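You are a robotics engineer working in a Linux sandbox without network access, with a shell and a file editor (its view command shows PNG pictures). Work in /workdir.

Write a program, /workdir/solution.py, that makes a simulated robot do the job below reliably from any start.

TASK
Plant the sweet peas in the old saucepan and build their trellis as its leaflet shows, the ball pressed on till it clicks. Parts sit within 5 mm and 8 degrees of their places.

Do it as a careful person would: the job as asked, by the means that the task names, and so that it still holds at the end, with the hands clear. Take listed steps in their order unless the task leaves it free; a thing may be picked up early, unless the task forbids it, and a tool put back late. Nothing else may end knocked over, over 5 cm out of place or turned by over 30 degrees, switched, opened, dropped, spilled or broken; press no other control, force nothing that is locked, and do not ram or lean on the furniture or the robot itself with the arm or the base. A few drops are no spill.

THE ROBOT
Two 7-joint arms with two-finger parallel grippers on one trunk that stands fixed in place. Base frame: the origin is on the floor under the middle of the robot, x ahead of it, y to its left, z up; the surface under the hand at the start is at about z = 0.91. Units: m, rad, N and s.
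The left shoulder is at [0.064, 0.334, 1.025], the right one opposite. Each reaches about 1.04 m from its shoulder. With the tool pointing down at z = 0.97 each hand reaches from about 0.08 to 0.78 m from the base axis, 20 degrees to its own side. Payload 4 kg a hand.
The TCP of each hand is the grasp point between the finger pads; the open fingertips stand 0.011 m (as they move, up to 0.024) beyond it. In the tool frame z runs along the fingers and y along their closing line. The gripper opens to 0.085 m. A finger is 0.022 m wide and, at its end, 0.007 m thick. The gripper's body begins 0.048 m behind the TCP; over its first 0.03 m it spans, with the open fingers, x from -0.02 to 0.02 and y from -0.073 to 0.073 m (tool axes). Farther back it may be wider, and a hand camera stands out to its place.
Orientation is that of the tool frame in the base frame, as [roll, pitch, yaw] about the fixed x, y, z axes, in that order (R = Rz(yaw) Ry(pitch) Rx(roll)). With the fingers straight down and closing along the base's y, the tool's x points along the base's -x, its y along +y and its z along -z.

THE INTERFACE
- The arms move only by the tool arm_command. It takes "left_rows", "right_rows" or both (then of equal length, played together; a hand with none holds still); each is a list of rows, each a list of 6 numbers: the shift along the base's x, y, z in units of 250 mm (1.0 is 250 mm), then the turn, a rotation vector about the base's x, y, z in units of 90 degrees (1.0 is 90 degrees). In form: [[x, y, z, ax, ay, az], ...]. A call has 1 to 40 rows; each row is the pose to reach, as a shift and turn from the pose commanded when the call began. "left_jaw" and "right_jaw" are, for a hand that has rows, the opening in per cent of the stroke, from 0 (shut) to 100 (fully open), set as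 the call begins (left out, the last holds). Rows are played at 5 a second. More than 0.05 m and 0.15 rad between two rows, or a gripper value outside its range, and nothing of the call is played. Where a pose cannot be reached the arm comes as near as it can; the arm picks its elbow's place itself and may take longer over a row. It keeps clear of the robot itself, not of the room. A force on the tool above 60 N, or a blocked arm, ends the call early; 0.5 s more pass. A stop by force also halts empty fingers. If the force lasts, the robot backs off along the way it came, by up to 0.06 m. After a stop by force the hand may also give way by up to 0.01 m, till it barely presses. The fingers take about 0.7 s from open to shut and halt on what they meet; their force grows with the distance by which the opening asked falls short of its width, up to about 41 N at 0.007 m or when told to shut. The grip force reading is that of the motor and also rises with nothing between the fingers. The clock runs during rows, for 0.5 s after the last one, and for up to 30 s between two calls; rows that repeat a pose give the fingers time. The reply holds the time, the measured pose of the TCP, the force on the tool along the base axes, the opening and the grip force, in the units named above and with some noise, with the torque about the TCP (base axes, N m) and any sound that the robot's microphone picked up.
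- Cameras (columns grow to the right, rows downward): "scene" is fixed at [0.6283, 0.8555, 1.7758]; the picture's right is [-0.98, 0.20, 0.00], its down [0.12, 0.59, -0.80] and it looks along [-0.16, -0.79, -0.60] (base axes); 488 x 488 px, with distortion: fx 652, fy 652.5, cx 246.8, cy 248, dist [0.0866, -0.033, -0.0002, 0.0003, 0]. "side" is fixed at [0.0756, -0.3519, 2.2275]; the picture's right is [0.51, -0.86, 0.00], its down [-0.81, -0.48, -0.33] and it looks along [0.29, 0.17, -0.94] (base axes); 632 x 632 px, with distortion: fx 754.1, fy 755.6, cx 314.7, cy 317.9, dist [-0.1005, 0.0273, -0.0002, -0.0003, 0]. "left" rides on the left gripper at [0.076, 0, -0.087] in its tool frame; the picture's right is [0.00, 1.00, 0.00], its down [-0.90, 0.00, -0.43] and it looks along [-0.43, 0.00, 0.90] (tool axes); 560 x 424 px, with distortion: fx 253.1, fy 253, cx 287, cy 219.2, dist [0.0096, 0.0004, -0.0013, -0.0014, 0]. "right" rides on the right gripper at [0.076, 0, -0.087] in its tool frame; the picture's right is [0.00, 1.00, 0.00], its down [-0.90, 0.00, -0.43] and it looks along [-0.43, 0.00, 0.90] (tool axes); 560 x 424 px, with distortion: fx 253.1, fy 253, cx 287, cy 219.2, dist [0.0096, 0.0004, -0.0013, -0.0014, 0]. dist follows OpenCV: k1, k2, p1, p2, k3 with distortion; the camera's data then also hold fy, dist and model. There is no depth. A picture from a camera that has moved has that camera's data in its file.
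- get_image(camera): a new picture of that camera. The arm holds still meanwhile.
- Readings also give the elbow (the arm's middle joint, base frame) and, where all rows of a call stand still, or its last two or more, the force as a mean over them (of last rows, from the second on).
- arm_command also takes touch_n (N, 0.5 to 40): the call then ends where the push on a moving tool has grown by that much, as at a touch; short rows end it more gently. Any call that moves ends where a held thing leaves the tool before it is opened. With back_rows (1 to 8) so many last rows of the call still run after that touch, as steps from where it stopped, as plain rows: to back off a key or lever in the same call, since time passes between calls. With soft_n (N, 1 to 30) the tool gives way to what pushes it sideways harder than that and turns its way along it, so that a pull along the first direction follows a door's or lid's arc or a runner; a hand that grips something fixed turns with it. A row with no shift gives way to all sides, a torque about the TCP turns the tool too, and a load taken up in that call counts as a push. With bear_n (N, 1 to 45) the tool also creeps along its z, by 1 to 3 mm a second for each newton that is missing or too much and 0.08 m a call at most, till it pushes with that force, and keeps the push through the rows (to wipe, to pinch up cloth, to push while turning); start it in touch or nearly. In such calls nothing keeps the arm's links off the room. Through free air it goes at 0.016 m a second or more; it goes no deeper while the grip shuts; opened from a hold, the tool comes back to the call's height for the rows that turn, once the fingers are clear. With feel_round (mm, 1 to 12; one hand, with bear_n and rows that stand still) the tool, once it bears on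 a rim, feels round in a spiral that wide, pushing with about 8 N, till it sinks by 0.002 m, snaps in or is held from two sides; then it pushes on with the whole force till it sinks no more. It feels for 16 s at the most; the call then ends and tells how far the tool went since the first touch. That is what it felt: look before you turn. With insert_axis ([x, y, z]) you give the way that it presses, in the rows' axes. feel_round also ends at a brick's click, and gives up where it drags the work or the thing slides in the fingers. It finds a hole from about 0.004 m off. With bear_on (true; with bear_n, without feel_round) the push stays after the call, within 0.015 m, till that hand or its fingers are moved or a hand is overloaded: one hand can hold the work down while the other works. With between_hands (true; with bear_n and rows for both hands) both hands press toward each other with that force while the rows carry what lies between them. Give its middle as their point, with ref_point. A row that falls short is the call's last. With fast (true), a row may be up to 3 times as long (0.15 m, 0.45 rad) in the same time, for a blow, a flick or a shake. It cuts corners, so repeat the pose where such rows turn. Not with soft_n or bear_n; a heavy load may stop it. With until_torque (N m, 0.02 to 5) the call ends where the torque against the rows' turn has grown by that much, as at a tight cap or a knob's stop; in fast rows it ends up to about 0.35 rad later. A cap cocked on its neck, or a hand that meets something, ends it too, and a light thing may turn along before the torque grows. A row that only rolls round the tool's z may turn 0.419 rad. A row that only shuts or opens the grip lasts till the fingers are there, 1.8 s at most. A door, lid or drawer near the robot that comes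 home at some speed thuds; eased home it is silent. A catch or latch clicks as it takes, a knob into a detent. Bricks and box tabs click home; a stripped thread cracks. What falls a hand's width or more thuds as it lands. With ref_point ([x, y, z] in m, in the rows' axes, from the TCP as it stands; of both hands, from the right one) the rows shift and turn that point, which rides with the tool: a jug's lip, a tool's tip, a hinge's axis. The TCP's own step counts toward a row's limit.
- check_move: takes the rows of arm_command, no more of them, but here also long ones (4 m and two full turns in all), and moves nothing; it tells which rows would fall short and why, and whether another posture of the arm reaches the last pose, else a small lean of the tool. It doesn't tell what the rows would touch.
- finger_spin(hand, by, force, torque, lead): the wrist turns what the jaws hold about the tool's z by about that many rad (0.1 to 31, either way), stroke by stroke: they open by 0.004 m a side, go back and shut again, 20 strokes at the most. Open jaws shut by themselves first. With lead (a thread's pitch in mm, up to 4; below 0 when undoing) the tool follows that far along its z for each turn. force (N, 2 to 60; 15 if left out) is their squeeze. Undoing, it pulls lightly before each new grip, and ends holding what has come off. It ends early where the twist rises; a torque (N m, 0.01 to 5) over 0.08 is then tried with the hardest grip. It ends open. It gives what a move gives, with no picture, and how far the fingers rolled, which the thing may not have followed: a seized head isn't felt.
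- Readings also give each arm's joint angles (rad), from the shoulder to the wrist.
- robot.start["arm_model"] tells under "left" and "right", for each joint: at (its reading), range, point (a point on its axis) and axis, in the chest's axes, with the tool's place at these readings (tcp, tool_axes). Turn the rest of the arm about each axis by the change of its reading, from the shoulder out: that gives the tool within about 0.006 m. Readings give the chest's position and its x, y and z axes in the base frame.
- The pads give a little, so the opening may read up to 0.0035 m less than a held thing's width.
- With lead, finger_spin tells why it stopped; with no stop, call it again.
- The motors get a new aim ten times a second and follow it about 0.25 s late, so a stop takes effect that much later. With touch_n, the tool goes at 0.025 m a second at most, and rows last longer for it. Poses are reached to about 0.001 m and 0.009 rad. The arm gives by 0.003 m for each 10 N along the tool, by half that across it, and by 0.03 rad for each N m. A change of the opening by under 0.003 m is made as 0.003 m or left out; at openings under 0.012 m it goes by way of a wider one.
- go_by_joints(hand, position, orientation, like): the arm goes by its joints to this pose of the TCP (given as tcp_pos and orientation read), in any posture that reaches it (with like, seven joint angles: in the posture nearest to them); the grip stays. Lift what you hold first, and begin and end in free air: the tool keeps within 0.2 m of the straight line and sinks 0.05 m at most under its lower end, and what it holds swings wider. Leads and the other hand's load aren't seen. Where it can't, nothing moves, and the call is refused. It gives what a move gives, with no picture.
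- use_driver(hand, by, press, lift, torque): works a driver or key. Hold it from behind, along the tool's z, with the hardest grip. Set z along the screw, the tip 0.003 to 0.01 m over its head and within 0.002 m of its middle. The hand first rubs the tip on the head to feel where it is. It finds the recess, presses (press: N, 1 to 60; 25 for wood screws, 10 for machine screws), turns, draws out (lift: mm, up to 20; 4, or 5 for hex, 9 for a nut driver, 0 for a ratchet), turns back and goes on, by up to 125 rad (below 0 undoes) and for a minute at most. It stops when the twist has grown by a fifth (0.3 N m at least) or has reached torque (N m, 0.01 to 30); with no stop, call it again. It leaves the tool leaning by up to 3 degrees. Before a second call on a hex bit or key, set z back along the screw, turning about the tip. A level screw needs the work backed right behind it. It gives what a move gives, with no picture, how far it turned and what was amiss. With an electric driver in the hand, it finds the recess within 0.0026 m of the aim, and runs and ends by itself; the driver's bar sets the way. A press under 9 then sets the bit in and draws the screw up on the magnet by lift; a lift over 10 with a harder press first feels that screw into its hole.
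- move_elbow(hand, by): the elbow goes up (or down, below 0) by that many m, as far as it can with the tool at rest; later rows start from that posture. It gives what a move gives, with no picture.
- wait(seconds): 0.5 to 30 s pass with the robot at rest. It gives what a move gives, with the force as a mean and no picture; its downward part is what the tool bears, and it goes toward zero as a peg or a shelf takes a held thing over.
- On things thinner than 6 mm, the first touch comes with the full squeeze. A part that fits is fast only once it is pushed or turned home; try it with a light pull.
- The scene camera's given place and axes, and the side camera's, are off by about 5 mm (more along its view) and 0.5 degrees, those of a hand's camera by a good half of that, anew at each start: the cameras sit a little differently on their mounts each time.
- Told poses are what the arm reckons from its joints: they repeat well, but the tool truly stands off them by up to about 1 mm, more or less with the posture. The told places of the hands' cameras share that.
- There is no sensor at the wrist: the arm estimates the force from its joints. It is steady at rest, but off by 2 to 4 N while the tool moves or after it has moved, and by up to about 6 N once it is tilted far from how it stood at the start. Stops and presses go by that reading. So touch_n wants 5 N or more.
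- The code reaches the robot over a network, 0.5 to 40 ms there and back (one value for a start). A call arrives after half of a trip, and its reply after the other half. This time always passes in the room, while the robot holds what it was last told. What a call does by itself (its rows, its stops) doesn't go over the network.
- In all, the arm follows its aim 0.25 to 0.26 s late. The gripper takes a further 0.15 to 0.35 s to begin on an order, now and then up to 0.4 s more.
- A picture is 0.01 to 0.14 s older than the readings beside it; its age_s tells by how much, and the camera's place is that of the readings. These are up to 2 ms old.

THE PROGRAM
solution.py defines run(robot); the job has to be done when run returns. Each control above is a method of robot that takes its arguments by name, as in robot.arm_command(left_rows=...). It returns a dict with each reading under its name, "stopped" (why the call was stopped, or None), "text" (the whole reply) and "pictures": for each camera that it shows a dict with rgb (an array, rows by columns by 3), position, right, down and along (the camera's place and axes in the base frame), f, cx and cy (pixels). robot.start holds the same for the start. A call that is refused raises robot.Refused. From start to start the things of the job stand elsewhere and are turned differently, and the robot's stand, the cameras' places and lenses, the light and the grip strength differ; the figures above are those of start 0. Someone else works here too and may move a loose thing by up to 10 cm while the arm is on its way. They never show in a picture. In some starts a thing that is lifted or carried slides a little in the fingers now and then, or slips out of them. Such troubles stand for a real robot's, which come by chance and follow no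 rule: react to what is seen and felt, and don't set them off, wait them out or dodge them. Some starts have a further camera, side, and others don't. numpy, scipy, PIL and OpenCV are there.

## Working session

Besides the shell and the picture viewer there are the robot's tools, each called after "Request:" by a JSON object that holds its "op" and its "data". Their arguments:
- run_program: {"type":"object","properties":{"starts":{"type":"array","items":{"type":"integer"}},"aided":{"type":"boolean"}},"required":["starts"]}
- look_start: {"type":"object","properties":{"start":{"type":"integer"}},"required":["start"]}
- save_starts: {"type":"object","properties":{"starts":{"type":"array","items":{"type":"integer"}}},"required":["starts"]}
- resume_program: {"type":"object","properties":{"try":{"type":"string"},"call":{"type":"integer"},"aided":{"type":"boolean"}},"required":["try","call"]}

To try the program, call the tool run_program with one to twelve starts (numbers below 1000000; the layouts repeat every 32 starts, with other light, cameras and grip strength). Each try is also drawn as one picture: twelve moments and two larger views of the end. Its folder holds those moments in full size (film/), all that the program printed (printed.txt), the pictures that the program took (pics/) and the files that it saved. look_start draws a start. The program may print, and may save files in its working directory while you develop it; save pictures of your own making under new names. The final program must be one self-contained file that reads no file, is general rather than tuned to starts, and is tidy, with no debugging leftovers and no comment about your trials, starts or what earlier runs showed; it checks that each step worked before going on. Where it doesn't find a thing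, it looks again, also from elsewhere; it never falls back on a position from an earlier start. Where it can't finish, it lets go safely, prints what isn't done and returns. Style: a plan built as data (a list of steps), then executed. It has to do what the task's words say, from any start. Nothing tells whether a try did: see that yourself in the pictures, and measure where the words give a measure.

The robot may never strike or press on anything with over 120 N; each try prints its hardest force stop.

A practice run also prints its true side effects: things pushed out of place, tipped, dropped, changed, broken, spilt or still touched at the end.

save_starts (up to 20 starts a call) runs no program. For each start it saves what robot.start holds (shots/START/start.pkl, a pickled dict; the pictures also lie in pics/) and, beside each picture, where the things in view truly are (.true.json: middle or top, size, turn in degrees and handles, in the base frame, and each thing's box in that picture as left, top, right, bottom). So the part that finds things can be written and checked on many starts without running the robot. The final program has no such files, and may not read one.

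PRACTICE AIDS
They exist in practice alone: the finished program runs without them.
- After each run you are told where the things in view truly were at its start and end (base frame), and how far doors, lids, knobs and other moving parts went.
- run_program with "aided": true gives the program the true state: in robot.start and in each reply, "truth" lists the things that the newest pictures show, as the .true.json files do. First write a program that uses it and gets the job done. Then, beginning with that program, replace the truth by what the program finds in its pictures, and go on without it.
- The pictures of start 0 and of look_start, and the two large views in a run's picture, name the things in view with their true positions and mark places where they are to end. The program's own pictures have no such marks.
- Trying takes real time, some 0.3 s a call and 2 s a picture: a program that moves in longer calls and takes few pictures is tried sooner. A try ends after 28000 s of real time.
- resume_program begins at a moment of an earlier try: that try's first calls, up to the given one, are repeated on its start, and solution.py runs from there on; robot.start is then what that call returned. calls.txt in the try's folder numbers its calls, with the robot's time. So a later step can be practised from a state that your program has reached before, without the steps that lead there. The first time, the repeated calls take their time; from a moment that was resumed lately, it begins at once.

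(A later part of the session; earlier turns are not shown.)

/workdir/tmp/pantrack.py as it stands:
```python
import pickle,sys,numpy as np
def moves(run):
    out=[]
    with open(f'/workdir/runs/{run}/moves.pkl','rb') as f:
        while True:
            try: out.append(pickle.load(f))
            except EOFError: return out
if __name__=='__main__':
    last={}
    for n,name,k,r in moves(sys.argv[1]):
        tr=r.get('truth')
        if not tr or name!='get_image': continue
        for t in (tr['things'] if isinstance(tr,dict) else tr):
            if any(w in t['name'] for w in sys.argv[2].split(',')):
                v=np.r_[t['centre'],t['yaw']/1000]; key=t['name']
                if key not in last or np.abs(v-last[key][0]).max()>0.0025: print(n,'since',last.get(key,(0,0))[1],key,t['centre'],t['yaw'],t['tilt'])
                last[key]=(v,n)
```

```bash
cd /workdir; grep -n -A32 "FORCED DROP seedling 2" runs/033_start101/log.txt | cut -c1-200 | head -24; grep -n -B7 -A2 "met something" runs/033_start101/log.txt | head -22 | cut -c1-200; python tmp/pantrack.py 033_start101 seedling | tail -3 >/dev/null; echo ====; grep -n -A40 "FORCED DROP seedling 1" runs/033_start105/log.txt | cut -c1-200 | head -30
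```

```text
70:  FORCED DROP seedling 2 0.81
71-  #108 t169 r arm jaw=58 p[ 0.3177 -0.0183  1.011 ] F[-1.1  1.1  0. ] w0.0501 g0  
72-The seedling 2 has slipped out of the fingers.
73-  #111 t173 r arm jaw=52 p[ 0.3177 -0.0184  1.012 ] F[-1.2  0.6  0.1] w0.0448 g0  
74-  #112 t174 r arm touch=8 p[ 0.3177 -0.0184  1.012 ] F[-1.2  0.7  0.1] w0.0448 g0  
75-  fit 120_confirm_22: SEEDLING [-0.1 -0.7 0.0|0.0 0.0 -0.6] 20/32,41/43
76-   False seedling 2: err[22.9 -23.6 7.1] true z[0.901, 0.957] tilt 84 yaw -4.0 (mine 76.0)
77-== seedling 2 done at call 120 t 185 cpu 35
78-choose seedling 2 right aside False leeway 0 w 0.038 tilt 50 az 0 above 1 at [ 0.3962 -0.1007  0.9252]
79-  #121 t188 r arm jaw=61 p[ 0.3303 -0.2999  1.2398] F[-1.1  0.6  0.6] w0.0521 g0  
80-  fit 127_confirm_23: SEEDLING [0.0 -0.1 0.0|0.0 0.0 6.0] 54/101
81-choose seedling 1 right aside False leeway 0 w 0.038 tilt 0 az 0 above 0 at [ 0.2797 -0.1653  0.91  ]
82-  #128 t201 r arm jaw=61 p[ 0.3123 -0.0669  0.9737] F[ 0.  -1.8  1.5] w0.0521 g0  
83-  fit 132_confirm_24: SEEDLING [-0.2 0.1 0.0|-0.0 -0.0 -0.1] 96/108
84-  #134 t209 r arm touch=8 p[ 0.2785 -0.1656  0.9699] F[-0.8 -1.5  0.2] w0.0521 g0  
85-  #135 t211 r arm jaw=35 p[ 0.2786 -0.1656  0.9702] F[-0.9 -1.5  0.2] w0.0375 g37  
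86-  FORCED DROP seedling 1 0.91
87-  #137 t214 r arm jaw=58 p[ 0.2798 -0.1654  1.0171] F[ 0.6  0.  -1.3] w0.0501 g0  
88-The seedling 1 has slipped out of the fingers.
89-  #140 t217 r arm jaw=52 p[ 0.2797 -0.1653  1.0181] F[ 0.6  0.  -1.1] w0.0448 g0  
90-  #141 t218 r arm touch=8 p[ 0.2797 -0.1653  1.0181] F[ 0.5  0.  -1.1] w0.0448 g0  
91-  fit 146_confirm_25: SEEDLING [-0.1 0.0 0.0|0.0 0.0 0.1] 94/104,50/50
92-   False seedling 1: err[-0.2 -0.4 0.0] true z[0.91, 0.992] tilt 0 yaw -169.0 (mine -90.6)
93-== seedling 1 done at call 146 t 223 cpu 42
127-   True seedling 1: err[-0.8 -0.2 1.3] true z[0.95, 1.032] tilt 0 yaw -177.0 (mine -104.9)
128-== seedling 1 done at call 176 t 261 cpu 47
129-choose seedling 2 right aside True leeway 0 w 0.038 tilt 50 az 0 above 0 at [ 0.3962 -0.1007  0.9252]
130-  #177 t268 r arm jaw=61 p[ 0.4731 -0.1205  1.0605] F[ 0.   0.4 -0.4] w0.0515 g0  
131-  fit 186_confirm_44: SEEDLING [-0.3 0.2 -0.0|-0.0 -0.0 -4.4] 80/107
132-  #188 t287 r arm touch=8 p[ 0.3204 -0.0919  0.9585] F[-0.9  1.8  2.2] w0.0521 g1 stopped in row 7 (right hand): TOUCH 
133-  #189 t288 r arm touch=8 p[ 0.3202 -0.0923  0.9582] F[-1.1  2.3  1.9] w0.0521 g1 stopped in row 2 (right hand): TOUCH 
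134:Step 'plant seedling 3': the fingers met something on their way to the seedling 2.
135-choose seedling 2 right aside True leeway 0 w 0.038 tilt 50 az 0 above 0 at [ 0.3959 -0.1006  0.9252]
136-  #191 t295 r arm jaw=61 p[ 0.3059 -0.0958  0.9719] F[-0.3  1.9  0.9] w0.0515 g0  
137-  fit 193_confirm_45: SEEDLING [-0.3 0.1 -0.0|-0.0 -0.0 -1.4] 76/108
138-  #195 t299 r arm touch=8 p[ 0.3202 -0.0891  0.9583] F[-0.7  1.1  3.2] w0.0521 g1 stopped in row 6 (right hand): TOUCH 
139-  #196 t300 r arm touch=8 p[ 0.3204 -0.0894  0.9581] F[-0.8  1.1  4.5] w0.0521 g1 stopped in row 3 (right hand): TOUCH 
140:Step 'plant seedling 3': the fingers met something on their way to the seedling 2.
141-choose seedling 2 right aside True leeway 0 w 0.038 tilt 50 az 0 above 0 at [ 0.3957 -0.1005  0.9252]
142-  #198 t307 r arm jaw=61 p[ 0.3054 -0.0921  0.9721] F[-0.4  0.6  2. ] w0.0515 g0  
143-  fit 200_confirm_46: SEEDLING [0.0 0.0 -0.0|-0.0 -0.0 -0.7] 72/108
144-  #202 t311 r arm touch=8 p[ 0.3205 -0.0886  0.9583] F[-0.8 -0.6  3.3] w0.0521 g0 stopped in row 7 (right hand): TOUCH 
145-  #203 t312 r arm touch=8 p[ 0.3209 -0.0888  0.9582] F[-1.5 -0.7  4.9] w0.0521 g1 stopped in row 3 (right hand): TOUCH 
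146:Step 'plant seedling 3': the fingers met something on their way to the seedling 2.
147-choose seedling 2 right aside True leeway 0 w 0.038 tilt 50 az 0 above 0 at [ 0.3957 -0.1004  0.9252]
148-  #205 t319 r arm jaw=61 p[ 0.3055 -0.0908  0.9714] F[-0.4  0.9  0.5] w0.0515 g0  
====
123:  FORCED DROP seedling 1 0.73
124-  #171 t250 r arm jaw=59 p[ 0.3416 -0.021   1.0078] F[ 0.5 -0.4  1.3] w0.0504 g0  
125-The seedling 1 has slipped out of the fingers.
126-  #174 t253 r arm jaw=53 p[ 0.3416 -0.0208  1.0087] F[ 0.6 -0.3  0.3] w0.0456 g0  
127-  #175 t254 r arm touch=8 p[ 0.3416 -0.0208  1.0086] F[ 0.6 -0.4  0.4] w0.0456 g0  
128-  fit 182_confirm_44: SEEDLING [0.2 0.5 0.0|0.0 0.0 0.7] 51/91,46/48
129-   False seedling 1: err[29.8 -12.1 -1.9] true z[0.91, 0.992] tilt 0 yaw -110.0 (mine 58.7)
130-== seedling 1 done at call 182 t 264 cpu 42
131-choose seedling 1 right aside False leeway 0 w 0.038 tilt 25 az 0 above 0 at [ 0.404  -0.0523  0.9252]
132-  #183 t266 r arm jaw=61 p[ 0.3412 -0.1404  1.0787] F[-0.6  0.3  1.3] w0.0528 g0  
133-  fit 194_confirm_45: SEEDLING [0.0 0.0 0.0|0.0 0.0 0.0] 0/105
134-The seedling 1 is not where it was; looking for it.
135-  fit 200_confirm_46: SEEDLING [-0.1 -0.0 -0.0|0.0 0.0 0.5] 44/153,25/36,24/58
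136-choose seedling 1 right aside False leeway 0 w 0.038 tilt 0 az 0 above 0 at [ 0.302 -0.072  0.91 ]
137-  #201 t294 r arm jaw=61 p[ 0.33   -0.3001  1.12  ] F[-1.3  0.8  0.7] w0.0528 g0  
138-  fit 207_confirm_47: SEEDLING [0.1 -0.1 -0.0|0.0 0.0 -0.0] 5/104
139-The seedling 1 is not where it was; looking for it.
140-Step 'plant seedling 3': no grip fits the seedling 1.
141-Step 'plant seedling 3': no grip fits the seedling 1.
142-Step 'plant seedling 3': no grip fits the seedling 1.
143-Step 'plant seedling 3': no grip fits the seedling 1.
144-Step 'plant seedling 3': no grip fits the seedling 1.
145-Step 'plant seedling 3': no grip fits the seedling 1.
146-Step 'plant seedling 3': no grip fits the seedling 1.
147-Step 'plant seedling 3': no grip fits the seedling 1.
148-Step 'plant seedling 3': no grip fits the seedling 1.
149-Step 'plant seedling 3': no grip fits the seedling 1.
150-Step 'plant seedling 3': no grip fits the seedling 1.
151-Giving up: step 'plant seedling 3' keeps failing.
152-Not done: plant seedling 3; stand the label in its slot; stand cane 1 in its ferrule; stand cane 2 in its ferrule; stand cane 3 in its ferrule; slide on the blue hoop; slide on the white hoop; set
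```

```bash
cd /workdir; ls; ls src tmp runs; wc -l src/*; cat tmp/build.sh
```

```text
pics
runs
shots
solution.py
src
start0
tmp
runs:
002_start0
003_start0
004_start8
005_start0
006_start0
007_start0
008_start0
009_start0
010_start0
011_start0
012_start0
013_start0
014_start0
015_start0
016_start0
017_start0
018_start0
019_start2
020_start1
020_start11
020_start3
020_start4
021_start3
022_start0
022_start10
022_start12
022_start3
022_start4
022_start5
022_start6
022_start7
022_start8
022_start9
023_start0
023_start1
023_start11
023_start12
023_start13
023_start14
023_start15
023_start2
023_start3
023_start5
023_start8
023_start9
024_start32
024_start33
024_start35
024_start36
024_start37
024_start38
024_start39
024_start42
024_start44
024_start45
024_start46
024_start47
025_start35
026_start35
027_start35
028_start38
029_start35
030_start34
030_start40
030_start41
030_start43
030_start64
030_start65
030_start67
030_start68
030_start69
030_start70
030_start71
030_start74
031_start34
032_start34
033_start101
033_start105
033_start110
033_start96
033_start98
033_start99

src:
a_geometry.py
b_shapes.py
c_vision.py
d_arm.py
e_room.py
f_mover.py
g_plan.py
h_eyes.py
i_job.py
z_dev.py

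tmp:
a.png
arm0.py
b.png
build.sh
cam.py
col.py
crop.py
dev.py
dev_backup.py
diag.py
drift.pkl
drift.py
dry.sh
dur.pkl
dur.py
e1.py
e2.py
e3.py
e30.py
e31.py
e32.py
e33.py
e34.py
e35.py
e36.py
e37.py
e38.py
e4.py
e5.py
e6.py
ed.py
extra_drops.py
f1.txt
f2.txt
fake.py
griperr.py
kin.py
ld.py
lib0.py
lib1.py
mkstate.py
mont.py
o1.txt
o2.txt
pantrack.py
qual.py
refus.py
replay.py
s1.txt
s2.txt
scene_0.png
scene_1.png
show.py
side_0.png
side_1.png
sol.py
st.pkl
sum.py
surv.py
surv2.py
t1.py
t10.py
t11.py
t12.py
t13.py
t14.py
t15.py
t16.py
t17.py
t18.py
t19.py
t19b.py
t2.py
t20.py
t21.py
t3.py
t4.py
t5.py
t6.py
t7.py
t8.py
t9.py
topview.py
truth.py
   109 src/a_geometry.py
   119 src/b_shapes.py
   307 src/c_vision.py
   127 src/d_arm.py
    85 src/e_room.py
   372 src/f_mover.py
   124 src/g_plan.py
   239 src/h_eyes.py
   438 src/i_job.py
   128 src/z_dev.py
  2048 total
#!/bin/bash
# build.sh            -> tmp/sol.py only
# build.sh dev [state.pkl] -> solution.py with the dev logger ; build.sh final -> clean solution.py
cd /workdir; cat src/[a-y]_*.py > tmp/sol.py
if [ "$1" = dev ]; then cat tmp/sol.py src/z_dev.py > solution.py
  if [ -n "$2" ]; then echo "RESUME = '$(base64 -w0 $2)'" >> solution.py; fi
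  if [ -f tmp/extra.py ]; then cat tmp/extra.py >> solution.py; fi
fi
if [ "$1" = final ]; then cp tmp/sol.py solution.py; fi
```

```bash
cd /workdir; cat src/g_plan.py src/i_job.py
```

```text
# ---------------------------------------------------------------- the plan

@dataclass
class Grip:
    """A way to hold a part: the tool's pose in the part's frame, the opening, and how little it is liked."""
    tool: np.ndarray
    width: float
    cost: float


def pinch(point, width, depth, cost, azimuth, tilt, camera_above, roll=0):
    """The grip whose fingertips reach that deep beyond a point of the part."""
    tool = pose(point) @ pointing(azimuth, tilt, camera_above) @ turn(Z, roll)
    return Grip(tool @ pose((0, 0, depth - fingertip(width))), width, cost)


def hoop_grips(sleeve):
    """By a sleeve, or else by the ring between two sleeves; the fingers close along a radius."""
    grips = [pinch(polar(CIRCLE, 0, 0.0125), sleeve, 0.003, abs(tilt - 50) / 20 + 0.3 * (not above), way, tilt, above)
             for way, tilt, above in product((90, -90), (30, 40, 50, 60, 68), (0, 1))]
    return grips + [pinch(polar(CIRCLE, a, 0.004 + 0.009 * np.sin(np.radians(tilt))), 0.007, 0, 1.0, a + way, tilt, above)
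                    for a, way, tilt, above in product((30, 60, 90), (90, -90), (0, 20, 40), (0, 1))]


def standing(height=0.0):
    return pose((0, 0, TABLE + height))


def lying(height, middle, tilt=90):
    return standing(height) @ turn(Y, tilt) @ pose((0, 0, -middle))


@dataclass(eq=False)
class Thing:
    name: str
    shape: Shape
    period: int            # degrees after which it is the same again; 0 if it is round
    rests: list            # how it is laid out, then how else it can come to rest
    grips: list = ()
    looks: Shape = None    # what the cameras look for, if not its shape
    frame: np.ndarray = None
    slot: np.ndarray = None    # its pose in the rack's frame, while it stands there
    placed: bool = False
    failures: list = field(default_factory=list)    # the hands that found no way to it

    def __post_init__(self):
        self.looks = self.looks or self.shape

    def alike(self, spacing=15):
        """The turns about its axis that leave it the same."""
        return [turn(Z, a) for a in range(0, 360, self.period or spacing)]


@dataclass
class Step:
    """Put one of the parts at its seat in the pan's frame; it meets its mates at the height of entry above that."""
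    name: str
    parts: list
    mates: list
    seat: np.ndarray
    entry: float
    drop: float = -0.002   # the fingers let go that far above the seat; below 0, they feel for it
    snaps: bool = False
    watch_from: int = 40   # the elevation of the second camera (degrees)

    def entry_pose(self, pan):
        """Where the part has to be as it meets its mates."""
        nominal = pan.frame @ shifted(self.seat, self.entry * Z)
        if len(self.mates) == 3:
            tips = np.array([place(cane.frame, CANE_LENGTH * Z) for cane in self.mates])
            spokes = place(inverse(nominal), tips) - place(inverse(nominal), tips.mean(0))
            yaw = np.mean([(heading(spoke) + 60) % 120 - 60 for spoke in spokes])
            return pose(tips.mean(0), nominal[:3, :3]) @ turn(Z, yaw)
        return nominal if self.mates[0] is pan else self.mates[0].frame @ pose(PEG_TOP * Z)


@dataclass
class Target:
    """Poses in which a part may arrive, how deep it sinks from there, and how high above them it is brought."""
    entries: list
    depth: float
    hover: float


def make_plan():
    """The things on the table, and the leaflet's steps."""
    seedling_grips = [pinch((0, 0, 0.05), 0.038, 0.012, 0, 0, 0, False)] \
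        + [pinch((0, 0, 0.052), 0.038, 0.007, tilt / 15, 0, tilt, above) for tilt, above in product((25, 50), (0, 1))]
    label_grips = [pinch((0, 0, 0.083), 0.016, 0.003, abs(tilt - 45) / 40 + abs(askew) / 15 + above + way / 60,
                         way + askew, tilt, above) for way, askew, tilt, above
                   in product((0, 180), range(0, -35, -5), range(32, 69, 6), (0, 1))]
    cane_grips = [pinch((0, 0, 0.183), 0.008, depth, abs(tilt - 55) / 20 + 0.5 * above + (depth < 0.01), 0, tilt, above)
                  for depth, tilt, above in product((0.011, 0.004), (45, 60, 75), (0, 1))]
    dome_grips = [pinch(dome_leg(0, 55), 0.007, 0.01, abs(tilt - 45) / 20, 180, tilt, above)
                  for tilt, above in product((30, 45, 60), (0, 1))]
    ball_grips = [pinch((0, 0, BALL_NECK), 0.03, depth, abs(tilt - 60) / 30 + abs(roll) / 30 + (depth < 0.008), 0, tilt, above, roll)
                  for depth, tilt, above, roll in product((0.008, 0.004), (45, 60, 75, 88), (0, 1), (0, -25, 25))]
    ball_grips += [pinch((0, 0, BALL_NECK), 0.03, 0.008, 3, 0, 90, 0, 0)] + [pinch((0, 0, 0.02), 0.0395, 0.008, 3, 0, 90, 0, roll) for roll in (-90, 90)]

    pan = Thing("saucepan", PAN, 360, [standing()], looks=ALL_MARKS)
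    rack = Thing("rack", RACK, 180, [standing()])
    seedlings = [Thing(f"seedling {n}", SEEDLING, 0, [standing(), lying(0.0165, 0.036, 88)], seedling_grips)
                 for n in (1, 2, 3)]
    label = Thing("label", LABEL, 360, [standing(0.005), lying(0.0022, 0.047)], label_grips)
    canes = [Thing(f"cane {n}", CANE, 0, [standing(0.005), lying(0.011, LOW_BEAD, 87)], cane_grips) for n in (1, 2, 3)]
    blue = Thing("blue hoop", BLUE_HOOP, 120, [standing()], hoop_grips(0.0244))
    white = Thing("white hoop", WHITE_HOOP, 120, [standing()], hoop_grips(0.0186))
    top = Thing("dome", DOME, 120, [standing()], dome_grips)
    ball = Thing("ball", BALL, 0, [lying(BALL_RADIUS, BALL_NECK), standing()], ball_grips)

    feet = SOIL - FERRULE_DEPTH
    dome_seat = feet + CANE_LENGTH - SOCKET_DEPTH
    steps = [*(Step(f"plant seedling {n}", seedlings, [pan], pose(hole - HOLE_DEPTH * Z), HOLE_DEPTH, drop=0.002)
               for n, hole in enumerate(HOLES, 1)),
             Step("stand the label in its slot", [label], [pan], pose(SLOT - SLOT_DEPTH * Z), SLOT_DEPTH),
             *(Step(f"stand cane {n} in its ferrule", canes, [pan], pose(ferrule - FERRULE_DEPTH * Z), FERRULE_DEPTH)
               for n, ferrule in enumerate(FERRULES, 1)),
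             Step("slide on the blue hoop", [blue], canes, pose((feet + LOW_BEAD) * Z), CANE_LENGTH - LOW_BEAD, watch_from=20),
             Step("slide on the white hoop", [white], canes, pose((feet + HIGH_BEAD) * Z), CANE_LENGTH - HIGH_BEAD, watch_from=50),
             Step("set the dome on the canes", [top], canes, pose(dome_seat * Z), SOCKET_DEPTH, watch_from=20),
             Step("press on the ball", [ball], [top], pose((dome_seat + PEG_FOOT) * Z), PEG_TOP - PEG_FOOT, snaps=True, watch_from=20)]
    return [pan, rack, *canes, label, blue, white, top, ball, *seedlings], steps


# ---------------------------------------------------------------- the job

OPEN = 0.014              # how much wider than a part the fingers open
BACK = pose((0, 0, -0.045))
NUDGES = [polar(0.0012, a) for a in (0, 180, 90, 270)]
LABEL_TWISTS = np.diff([0, 0, 5, -5, 10, -10, 0])     # degrees from one try to the next
TRIES = 12


@dataclass
class Held:
    part: Thing
    hand: str
    in_tool: np.ndarray
    width: float
    slot: np.ndarray       # where it stood in the rack, if it did
    awkward: bool          # whether it has to be put aside and taken anew
    mishaps: int = 0
    doubts: set = field(default_factory=set)    # what has been given a second look on its way


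class Planner:
    """Chooses hands, grips and ways. A way is its cost and a list of tool poses."""

    def __init__(self, mover, room):
        self.mover, self.room = mover, room
        self.pan, self.rack = room.things[:2]

    def hand_gap(self, tools, at_tool, ignore=()):
        return self.room.gap(carry(along(tools, 0.012), at_tool), ignore).min()

    def exits(self, part, lift):
        """Lists of shifts that free a resting part: straight up or, from under something, to a side first."""
        points = place(part.frame, part.shape.cloud[::2])
        spheres = np.c_[points, np.full((len(points), 2), (0.003, self.room.leeway))]

        def free(shifts):
            frames = along([pose(shift) for shift in [0.004 * Z] + shifts], 0.004)[1:]
            return self.room.gap(carry(frames, spheres), [part]).min() > 0

        if part.slot is not None or part.frame[2, 3] > TABLE + 0.035 or free([lift * Z]):
            return [[lift * Z]]
        sides = [polar(distance, a, 0.004) for distance, a in product((0.015, 0.04, 0.07), range(0, 360, 30))]
        return [[side, side + lift * Z] for side in sides if free([side, side + lift * Z])][:5] or [[lift * Z]]

    def ways_to_take(self, part, grip, exits):
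        """Before the part, at it, and on till it is lifted."""
        opened, shut = hand_spheres(grip.width + OPEN), hand_spheres(grip.width)
        for same in part.alike():
            hold = part.frame @ same @ grip.tool
            if hold[2, 2] > 0.05 or self.room.gap(carry(hold[None], opened)) < 0:
                continue
            for shifts, before in product(exits, (hold @ BACK, shifted(hold, 0.07 * Z))):
                tools = [before, hold] + [shifted(hold, shift) for shift in shifts]
                spare = min(self.hand_gap(tools[:1], opened) - 0.002, self.hand_gap(tools[:2], opened),
                            self.hand_gap(tools[1:], shut, [part]))
                if spare > 0:
                    yield 150 * max(0.006 - spare, 0), tools
                    break

    def ways_to_put(self, part, in_tool, width, target):
        """High over the target, at its entry, seated, and let go."""
        opened, shut = hand_spheres(width + OPEN / 2), hand_spheres(width)
        for frame in target.entries:
            entry = frame @ inverse(in_tool)
            high, seated = shifted(entry, target.hover * Z), shifted(entry, -target.depth * Z)
            if seated[2, 2] > 0.65 or self.room.gap(carry(seated[None], opened), [part]) < 0:
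                continue
            spare = min(self.hand_gap([high], shut, [part]) - 0.002, self.hand_gap([high, seated], shut, [part]))
            stood, part.frame = part.frame, seated @ in_tool
            touching = min(self.hand_gap([seated], opened) - 0.0005, 0)
            for away in (seated @ BACK, shifted(seated, 0.07 * Z)):
                leaving = min(self.hand_gap([away], opened) - 0.002, self.hand_gap([seated, away], opened) - touching)
                if leaving > 0:
                    break
            part.frame = stood
            if min(spare, leaving) > 0:
                yield 150 * max(0.006 - min(spare, leaving), 0), [high, entry, seated, away]

    def with_routes(self, hand, ways):
        """(cost, tool poses, postures) for each posture in which an arm can go these ways."""
        options = []
        for cost, tools in ways:
            across = max(-SIDES[hand] * place(tools[1], -0.2 * Z)[1], 0)
            options += [(cost + 5 * across + 40 * max(0.03 - room, 0), tools, route)
                        for route, room in zip(*self.mover.routes(hand, tools))]
        return options

    def choose(self, part, target, lift, leeway):
        """The best hand, grip and way of taking a part such that it can be put at a target, or None."""
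        self.room.leeway, best = leeway, (np.inf,)
        exits = self.exits(part, lift)
        for grip in sorted(part.grips, key=lambda grip: grip.cost):
            if grip.cost + 0.8 > best[0]:
                break
            takes = list(self.ways_to_take(part, grip, exits))
            puts = list(self.ways_to_put(part, inverse(grip.tool), grip.width, target)) if takes else []
            for hand in HANDS if puts else ():
                first = self.with_routes(hand, takes)
                second = self.with_routes(hand, puts) if first else []
                ends = np.array([route[0] for _, _, route in second])
                for cost, tools, route in first if second else ():
                    total = grip.cost + cost + 0.25 * travel(route[0], self.mover.posture(hand)) \
                        + np.min([option[0] for option in second] + 0.5 * travel(ends, route[-1])) \
                        + 1.5 * part.failures.count(hand)
                    best = min(best, (total, hand, grip, tools, route), key=lambda option: option[0])
        return best[1:] or None

    def way_to_put(self, held, targets):
        """The best tool poses and postures for putting the held part at the first of these targets that it can reach."""
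        leeways = [leeway for leeway in LEEWAYS if leeway >= self.room.leeway]
        for target, self.room.leeway in product(targets, leeways):
            options = self.with_routes(held.hand, self.ways_to_put(held.part, held.in_tool, held.width, target))
            if options:
                here = self.mover.posture(held.hand)
                return min(options, key=lambda option: option[0] + 0.5 * travel(option[2][0], here))[1:]
        held.awkward = True
        raise NoRoom(f"the {held.part.name} cannot be put there as it is held")

    def in_pan(self, step, part):
        """The step's seat as a target."""
        entry, low = step.entry_pose(self.pan), step.mates[0] is self.pan
        return Target([entry @ same for same in part.alike()], step.entry - max(step.drop, 0), 0.06 if low else 0.035)

    def on_table(self, part, leans=(np.eye(4),)):
        """The most open spot of the table as a target; the part may arrive with a lean that it loses when let go."""
        room = self.room
        spots = np.array(list(product(np.arange(max(0.28, room.back - 0.33), room.back - 0.13, 0.01),
                                      np.arange(room.wall + 0.14, room.wall + 0.66, 0.01))))
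        others = np.vstack([place(t.frame, t.shape.sparse) for t in room.things if t is not part and t.frame is not None])
        spot = spots[cKDTree(others[:, :2]).query(spots)[0].argmax()]
        rest, entries = part.rests[-1 if part.shape in (CANE, LABEL) else 0], []
        for yaw, same, lean in product(range(0, 360, 20), part.alike(30) if rest[2, 2] < 0.9 else [np.eye(4)], leans):
            frame = turn(Z, yaw) @ rest @ same @ lean
            foot = np.r_[place(frame, part.shape.middle)[:2], place(frame, part.shape.cloud)[:, 2].min()]
            entries.append(shifted(frame, (*spot, TABLE) - foot))
        return Target(entries, 0.0, 0.06)

    def asides(self, held):
        """Targets where the held part can wait, the best first."""
        part, closing = held.part, held.in_tool[1, :3]
        targets = [self.on_table(part, [turn(closing, way * lean) for way in ((1, -1) if lean else (1,))])
                   for lean in (0, 15, 30, 45, 60, 90)]
        if held.slot is not None:
            entry = self.rack.frame @ held.slot @ pose(SLOT_DEPTH * Z)
            targets.insert(0, Target([entry @ same for same in part.alike()], SLOT_DEPTH, 0.02))
        return targets


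class Gardener:
    """Carries out the steps."""

    def __init__(self, robot):
        self.room = Room()
        self.room.things, self.steps = make_plan()
        self.pan = self.room.things[0]
        self.mover = Mover(robot, self.room)
        self.eyes = Eyes(self.mover, self.room)
        self.planner = Planner(self.mover, self.room)
        self.held = None

    def choose(self, step):
        """The part for a step and how to take it; also whether it has to be put aside and taken anew."""
        planner = self.planner
        parts = sorted((part for part in step.parts if not part.placed),
                       key=lambda part: np.linalg.norm((part.frame - self.pan.frame)[:2, 3]))
        for (leeway, aside), part in product([(0, False), (0.002, False), (0, True), (0.004, False), (0.004, True)], parts):
            target = planner.on_table(part) if aside else planner.in_pan(step, part)
            stuck = np.linalg.norm((part.frame - step.entry_pose(self.pan))[:2, 3]) < 0.015
            lift = max(0.065 if part.shape is CANE else 0.05, stuck * ((step.entry_pose(self.pan) - part.frame)[2, 3] + 0.01))
            choice = planner.choose(part, target, lift, leeway)
            if choice:
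                return (part, aside, *choice)
        raise Trouble(f"no grip fits the {parts[0].name}")

    def take(self, step):
        """Pick up a part for this step."""
        mover = self.mover
        for _ in range(5):
            part, aside, hand, grip, tools, route = self.choose(step)
            part.failures.append(hand)
            mover.jaw(hand, grip.width + OPEN)
            mover.go(hand, route)
            part.failures.pop()
            expected, views = part.frame, [mover.view(hand)]
            if not self.eyes.confirm(part, views, 0.0015):
                print(f"The {part.name} is not where it was; looking for it.")
                self.eyes.find_again(part, views + [mover.view(other(hand))])
                continue
            change = difference(tools[1], part.frame @ inverse(expected) @ tools[1])
            if np.linalg.norm(change[:3]) < 0.005:
                break
        else:
            raise Trouble(f"the {part.name} does not stay where it is seen")
        before, hold, *way_out = (shifted(tool, change[:3]) for tool in tools)
        mover.line(hand, before)
        if mover.feel(hand, hold, 0.025, 8) > 0.002:
            mover.line(hand, before)
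            raise Trouble(f"the fingers met something on their way to the {part.name}")
        mover.jaw(hand, grip.width - 0.008 if part.shape is SEEDLING else 0)
        if abs(mover.width(hand) - grip.width) > 0.004:
            mover.jaw(hand, grip.width + OPEN)
            mover.line(hand, before)
            raise Trouble(f"the fingers did not close on the {part.name}")
        self.held = Held(part, hand, inverse(hold) @ part.frame, mover.width(hand), part.slot, aside)
        mover.take_load(hand, load_spheres(part.shape, self.held.in_tool))
        part.frame = part.slot = None
        for tool in way_out:
            mover.line(hand, tool, speed=0.04)

    def observe(self, points, elevation, route):
        """Bring the other hand's camera to where it sees these points across the view of the holding hand's camera."""
        hand = self.held.hand
        own = heading(place(self.mover.tool(hand), CAMERA) - np.reshape(points, (-1, 3)).mean(0))

        def dislike(azimuth, above):
            return abs(above - elevation) / 20 + 3 * np.cos(np.radians(azimuth - own)) ** 2

        self.mover.jaw(other(hand), STROKE)
        try:
            self.mover.aim_camera(other(hand), points, 0.24, dislike, np.vstack(self.mover.bulk(hand, route)))
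        except NoRoom:
            print("The second camera finds no good place; going on with what it sees.")

    def pads(self):
        return self.mover.tool(self.held.hand) @ pose((fingertip(self.held.width) - 0.006) * Z)

    def measure(self, mates=(), half_hidden=False):
        """Find the held part and its mates in new pictures; returns its pose in the tool, and if the mates were seen."""
        held, views = self.held, [self.mover.view(hand) for hand in HANDS]
        tool = self.mover.tool(held.hand)
        self.eyes.heed(views, *mates)
        part = in_fingers(held.part.shape, tool @ held.in_tool, self.pads())
        for view in views if part.shape is LABEL else ():
            view.free *= view.uncovered(np.array([[*place(part.frame, 0.1 * Z), 0.018]]))    # its top is in shadow
        if not half_hidden:
            part = self.eyes.find_in_fingers(part.shape, self.pads(), part.frame, views)
        guesses = [Guess(mate.looks, mate.frame, (0.002, 0.002, 0.0005, *[0.002 if mate is self.pan else 0.015] * 2, 0.02))
                   for mate in mates]
        fit(guesses, views)
        fit([part] + guesses, views, FINE)
        seen = [(mate, guess) for mate, guess in zip(mates, guesses) if guess.quality > 0.25]
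        missed = any(guess.quality < 0.15 and max(guess.count) > 40 for guess in guesses)
        for mate, guess in seen:
            mate.frame = guess.frame
        return inverse(tool) @ part.frame if part.quality > 0.25 else held.in_tool, bool(seen) and not missed

    def check_grip(self, mates=()):
        """Measure, and plan anew if the part has slid in the fingers or its mates are not where they were."""
        (in_tool, seen), held = self.measure(mates), self.held
        tool, points = self.mover.tool(held.hand), held.part.shape.sparse
        moves = place(tool @ in_tool, points) - place(tool @ held.in_tool, points)
        held.in_tool, self.mover.loads[held.hand] = in_tool, load_spheres(held.part.shape, in_tool)
        if np.linalg.norm(moves, axis=1).max() > 0.008:
            self.mover.rise(held.hand, self.mover.tool(held.hand)[2, 3] - moves[:, 2].min())
            raise Moved(f"the {held.part.name} has slid in the fingers")
        if mates and not seen and "pan" not in held.doubts:
            held.doubts.add("pan")
            self.eyes.check_pan(other(held.hand))
            raise Moved("the saucepan needed another look")

    def glance(self):
        """On the way, see with the holding hand's camera if the part is still in place; if in doubt, fetch the other."""
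        held, shape = self.held, self.held.part.shape
        if "grip" in held.doubts or "white" in shape.inner:
            return
        guess = in_fingers(shape, self.mover.tool(held.hand) @ held.in_tool, self.pads())
        fit([guess], [self.mover.view(held.hand)])
        if guess.quality < 0.35:
            held.doubts.add("grip")
            self.observe(place(guess.frame, shape.middle), 20, self.mover.posture(held.hand)[None])
            self.check_grip()
            raise Moved(f"the {held.part.name} needed another look")

    def carry(self, targets):
        """Bring the held part over a target, with an eye on the grip; returns the way down and the arm's route."""
        tools, route = self.planner.way_to_put(self.held, targets)
        self.mover.go(self.held.hand, route, lookout=self.glance)
        return tools, route

    def aim(self, step, height):
        """The tool's pose that brings the held part, with the least turn, to this height above its entry."""
        held = self.held
        entry, now = step.entry_pose(self.pan), self.mover.tool(held.hand) @ held.in_tool
        same = max(held.part.alike(1), key=lambda same: np.trace(now[:3, :3].T @ (entry @ same)[:3, :3]))
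        return shifted(entry @ same @ inverse(held.in_tool), height * Z)

    def line_up(self, step):
        """Hold the part just above its entry, and correct that till the cameras agree."""
        for _ in range(4):
            self.mover.line(self.held.hand, self.aim(step, 0.01), speed=0.05)
            self.check_grip(step.mates)
            if np.linalg.norm(difference(self.mover.tool(self.held.hand), self.aim(step, 0.01))[:2]) < 0.0012:
                break

    def insert(self, step):
        """Lower the part onto its seat; where it catches, look again and try a little turned or to the side."""
        mover, hand = self.mover, self.held.hand
        mover.snapped = False
        twists = LABEL_TWISTS if self.held.part.shape is LABEL else (0, 0)
        for degrees, nudge in [(degrees, np.zeros(3)) for degrees in twists] + [(0, nudge) for nudge in NUDGES]:
            self.held.in_tool = self.held.in_tool @ turn(Z, degrees)
            self.line_up(step)
            above, inside, seated = (shifted(self.aim(step, height), nudge) for height in (0.004, -0.007, step.drop - step.entry))
            mover.line(hand, above, speed=0.02)
            if mover.feel(hand, inside, 0.006) < 0.003:
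                self.press(seated) if step.snaps else mover.feel(hand, seated, 0.02)
            if step.snaps and mover.snapped:
                return
            in_tool, _ = self.measure(step.mates, half_hidden=step.mates[0] is self.pan)
            if not step.snaps and self.is_seated(step, self.held.part, mover.tool(hand) @ in_tool):
                self.held.in_tool = in_tool
                return
            height = (mover.tool(hand) - self.aim(step, -step.entry))[2, 3]
            mover.line(hand, shifted(mover.tool(hand), (step.entry + 0.004 - height) * Z), speed=0.02)
        raise Trouble(f"the {self.held.part.name} does not go into its place")

    def is_seated(self, step, part, frame):
        seat = shifted(step.entry_pose(self.pan), -step.entry * Z)
        misses = [difference(seat @ same, frame) for same in part.alike(2)]
        miss = min(misses, key=lambda miss: np.linalg.norm(miss[3:]))
        return np.linalg.norm(miss[:3]) < (0.009 if part.shape is SEEDLING else 0.005) and np.linalg.norm(miss[3:]) < 0.14

    def press(self, seated):
        """Press the held part on, harder each time till it snaps, and ease off again."""
        mover, hand = self.mover, self.held.hand
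        for force in (18, 24, 30):
            goal = shifted(seated, -0.0009 * force * Z)
            if not mover.snapped and not mover.line(hand, goal, speed=0.008, touch_n=force):
                mover.line(hand, shifted(mover.tool(hand), (mover.tool(hand) - goal)[:3, 3]), speed=0.02)

    def let_go(self, away):
        """Open the fingers and draw them back by this much."""
        mover, held = self.mover, self.held
        mover.line(held.hand, shifted(mover.tool(held.hand), 0.001 * Z), speed=0.005)
        held.part.frame, self.held = mover.tool(held.hand) @ held.in_tool, None
        mover.take_load(held.hand, NO_LOAD)
        mover.jaw(held.hand, held.width + OPEN / 2)
        goal = shifted(mover.tool(held.hand), away)
        if mover.feel(held.hand, goal, 0.025, 8) > 0.01:
            mover.jaw(held.hand, held.width + 2 * OPEN)
            mover.feel(held.hand, goal, 0.025, 8)

    def put(self, step):
        """Bring the held part to its seat and leave it there."""
        (_, _, seated, away), route = self.carry([self.planner.in_pan(step, self.held.part)])
        points = place(step.entry_pose(self.pan), [polar(CIRCLE, a) for a in CANE_ANGLES] if len(step.mates) == 3 else [0 * Z])
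        self.observe(np.vstack([points, points + 0.015 * Z]), step.watch_from, route)
        self.check_grip(step.mates)
        self.insert(step)
        self.let_go((away - seated)[:3, 3])

    def put_aside(self):
        """Set the held part down, so that it can be taken anew."""
        mover, held = self.mover, self.held
        (_, entry, seated, away), _ = self.carry(self.planner.asides(held))
        mover.line(held.hand, shifted(entry, 0.015 * Z), speed=0.05)
        if mover.feel(held.hand, shifted(seated, -0.002 * Z), 0.015) > 0.015:
            mover.line(held.hand, shifted(entry, 0.03 * Z), speed=0.05)
            held.slot = None
            raise Trouble(f"the {held.part.name} met something as it was put aside")
        self.let_go((away - seated)[:3, 3])

    def put_down(self):
        """Lower the held part onto whatever is under it, and let go."""
        hand = self.held.hand
        if len(self.mover.loads[hand]):
            lowest = place(self.mover.tool(hand) @ self.held.in_tool, self.held.part.shape.cloud)[:, 2].min()
            self.mover.feel(hand, shifted(self.mover.tool(hand), (TABLE - lowest) * Z), 0.025)
        self.let_go(0.05 * Z)

    def check(self, step, part, hand):
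        """See where a part that has left a hand has come to rest; tells whether that is its seat."""
        seat = shifted(step.entry_pose(self.pan), -step.entry * Z)
        if np.linalg.norm((part.frame - seat)[:2, 3]) < 0.02:
            same = max(part.alike(1), key=lambda same: np.trace(part.frame[:3, :3].T @ (seat @ same)[:3, :3]))
            if self.eyes.find_at(part, [seat @ same, part.frame]):
                part.placed = self.is_seated(step, part, part.frame)
                if part.placed and part.shape is SEEDLING:
                    self.pan.looks = SMALL_MARKS
                return part.placed
        self.eyes.find_again(part, [self.mover.view(hand)], fallen=True)
        return False

    def attempt(self, step):
        """Take a part, unless one is held, and put it in its seat or aside; tells whether the step is done."""
        self.eyes.find_missing(self.held and self.held.part)
        try:
            if not self.held:
                self.take(step)
            held = self.held
            self.put_aside() if held.awkward else self.put(step)
        except Slipped:
            held = self.held
            print(f"The {held.part.name} has slipped out of the fingers.")
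            self.let_go(np.zeros(3))
        return self.check(step, held.part, held.hand)

    def carry_out(self, step):
        """Do one step, and set right what goes wrong on the way."""
        for _ in range(TRIES):
            try:
                if self.attempt(step):
                    return
            except Trouble as trouble:
                print(f"Step '{step.name}': {trouble}.")
                if self.held and not isinstance(trouble, Moved):
                    self.held.mishaps += 1
                    self.held.awkward |= self.held.mishaps > 1 and self.held.part.shape is not LABEL
        raise Trouble(f"step '{step.name}' keeps failing")

    def clear_away(self):
        """Set down what is still held, and take both hands away from the work."""
        setting_down = [self.put_aside, self.put_aside, self.put_down]
        for action in setting_down + [partial(self.mover.park, hand) for hand in HANDS]:
            try:
                if self.held or action not in setting_down:
                    action()
            except Trouble as trouble:
                print(f"While clearing away: {trouble}.")

    def work(self):
        left = list(self.steps)
        try:
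            self.eyes.survey()
            while left:
                self.carry_out(left[0])
                left.pop(0)
        except Trouble as trouble:
            print(f"Giving up: {trouble}.")
        self.clear_away()
        print("Not done: " + "; ".join(step.name for step in left) + "." if left else "All steps are done.")


def run(robot):
    Gardener(robot).work()
```

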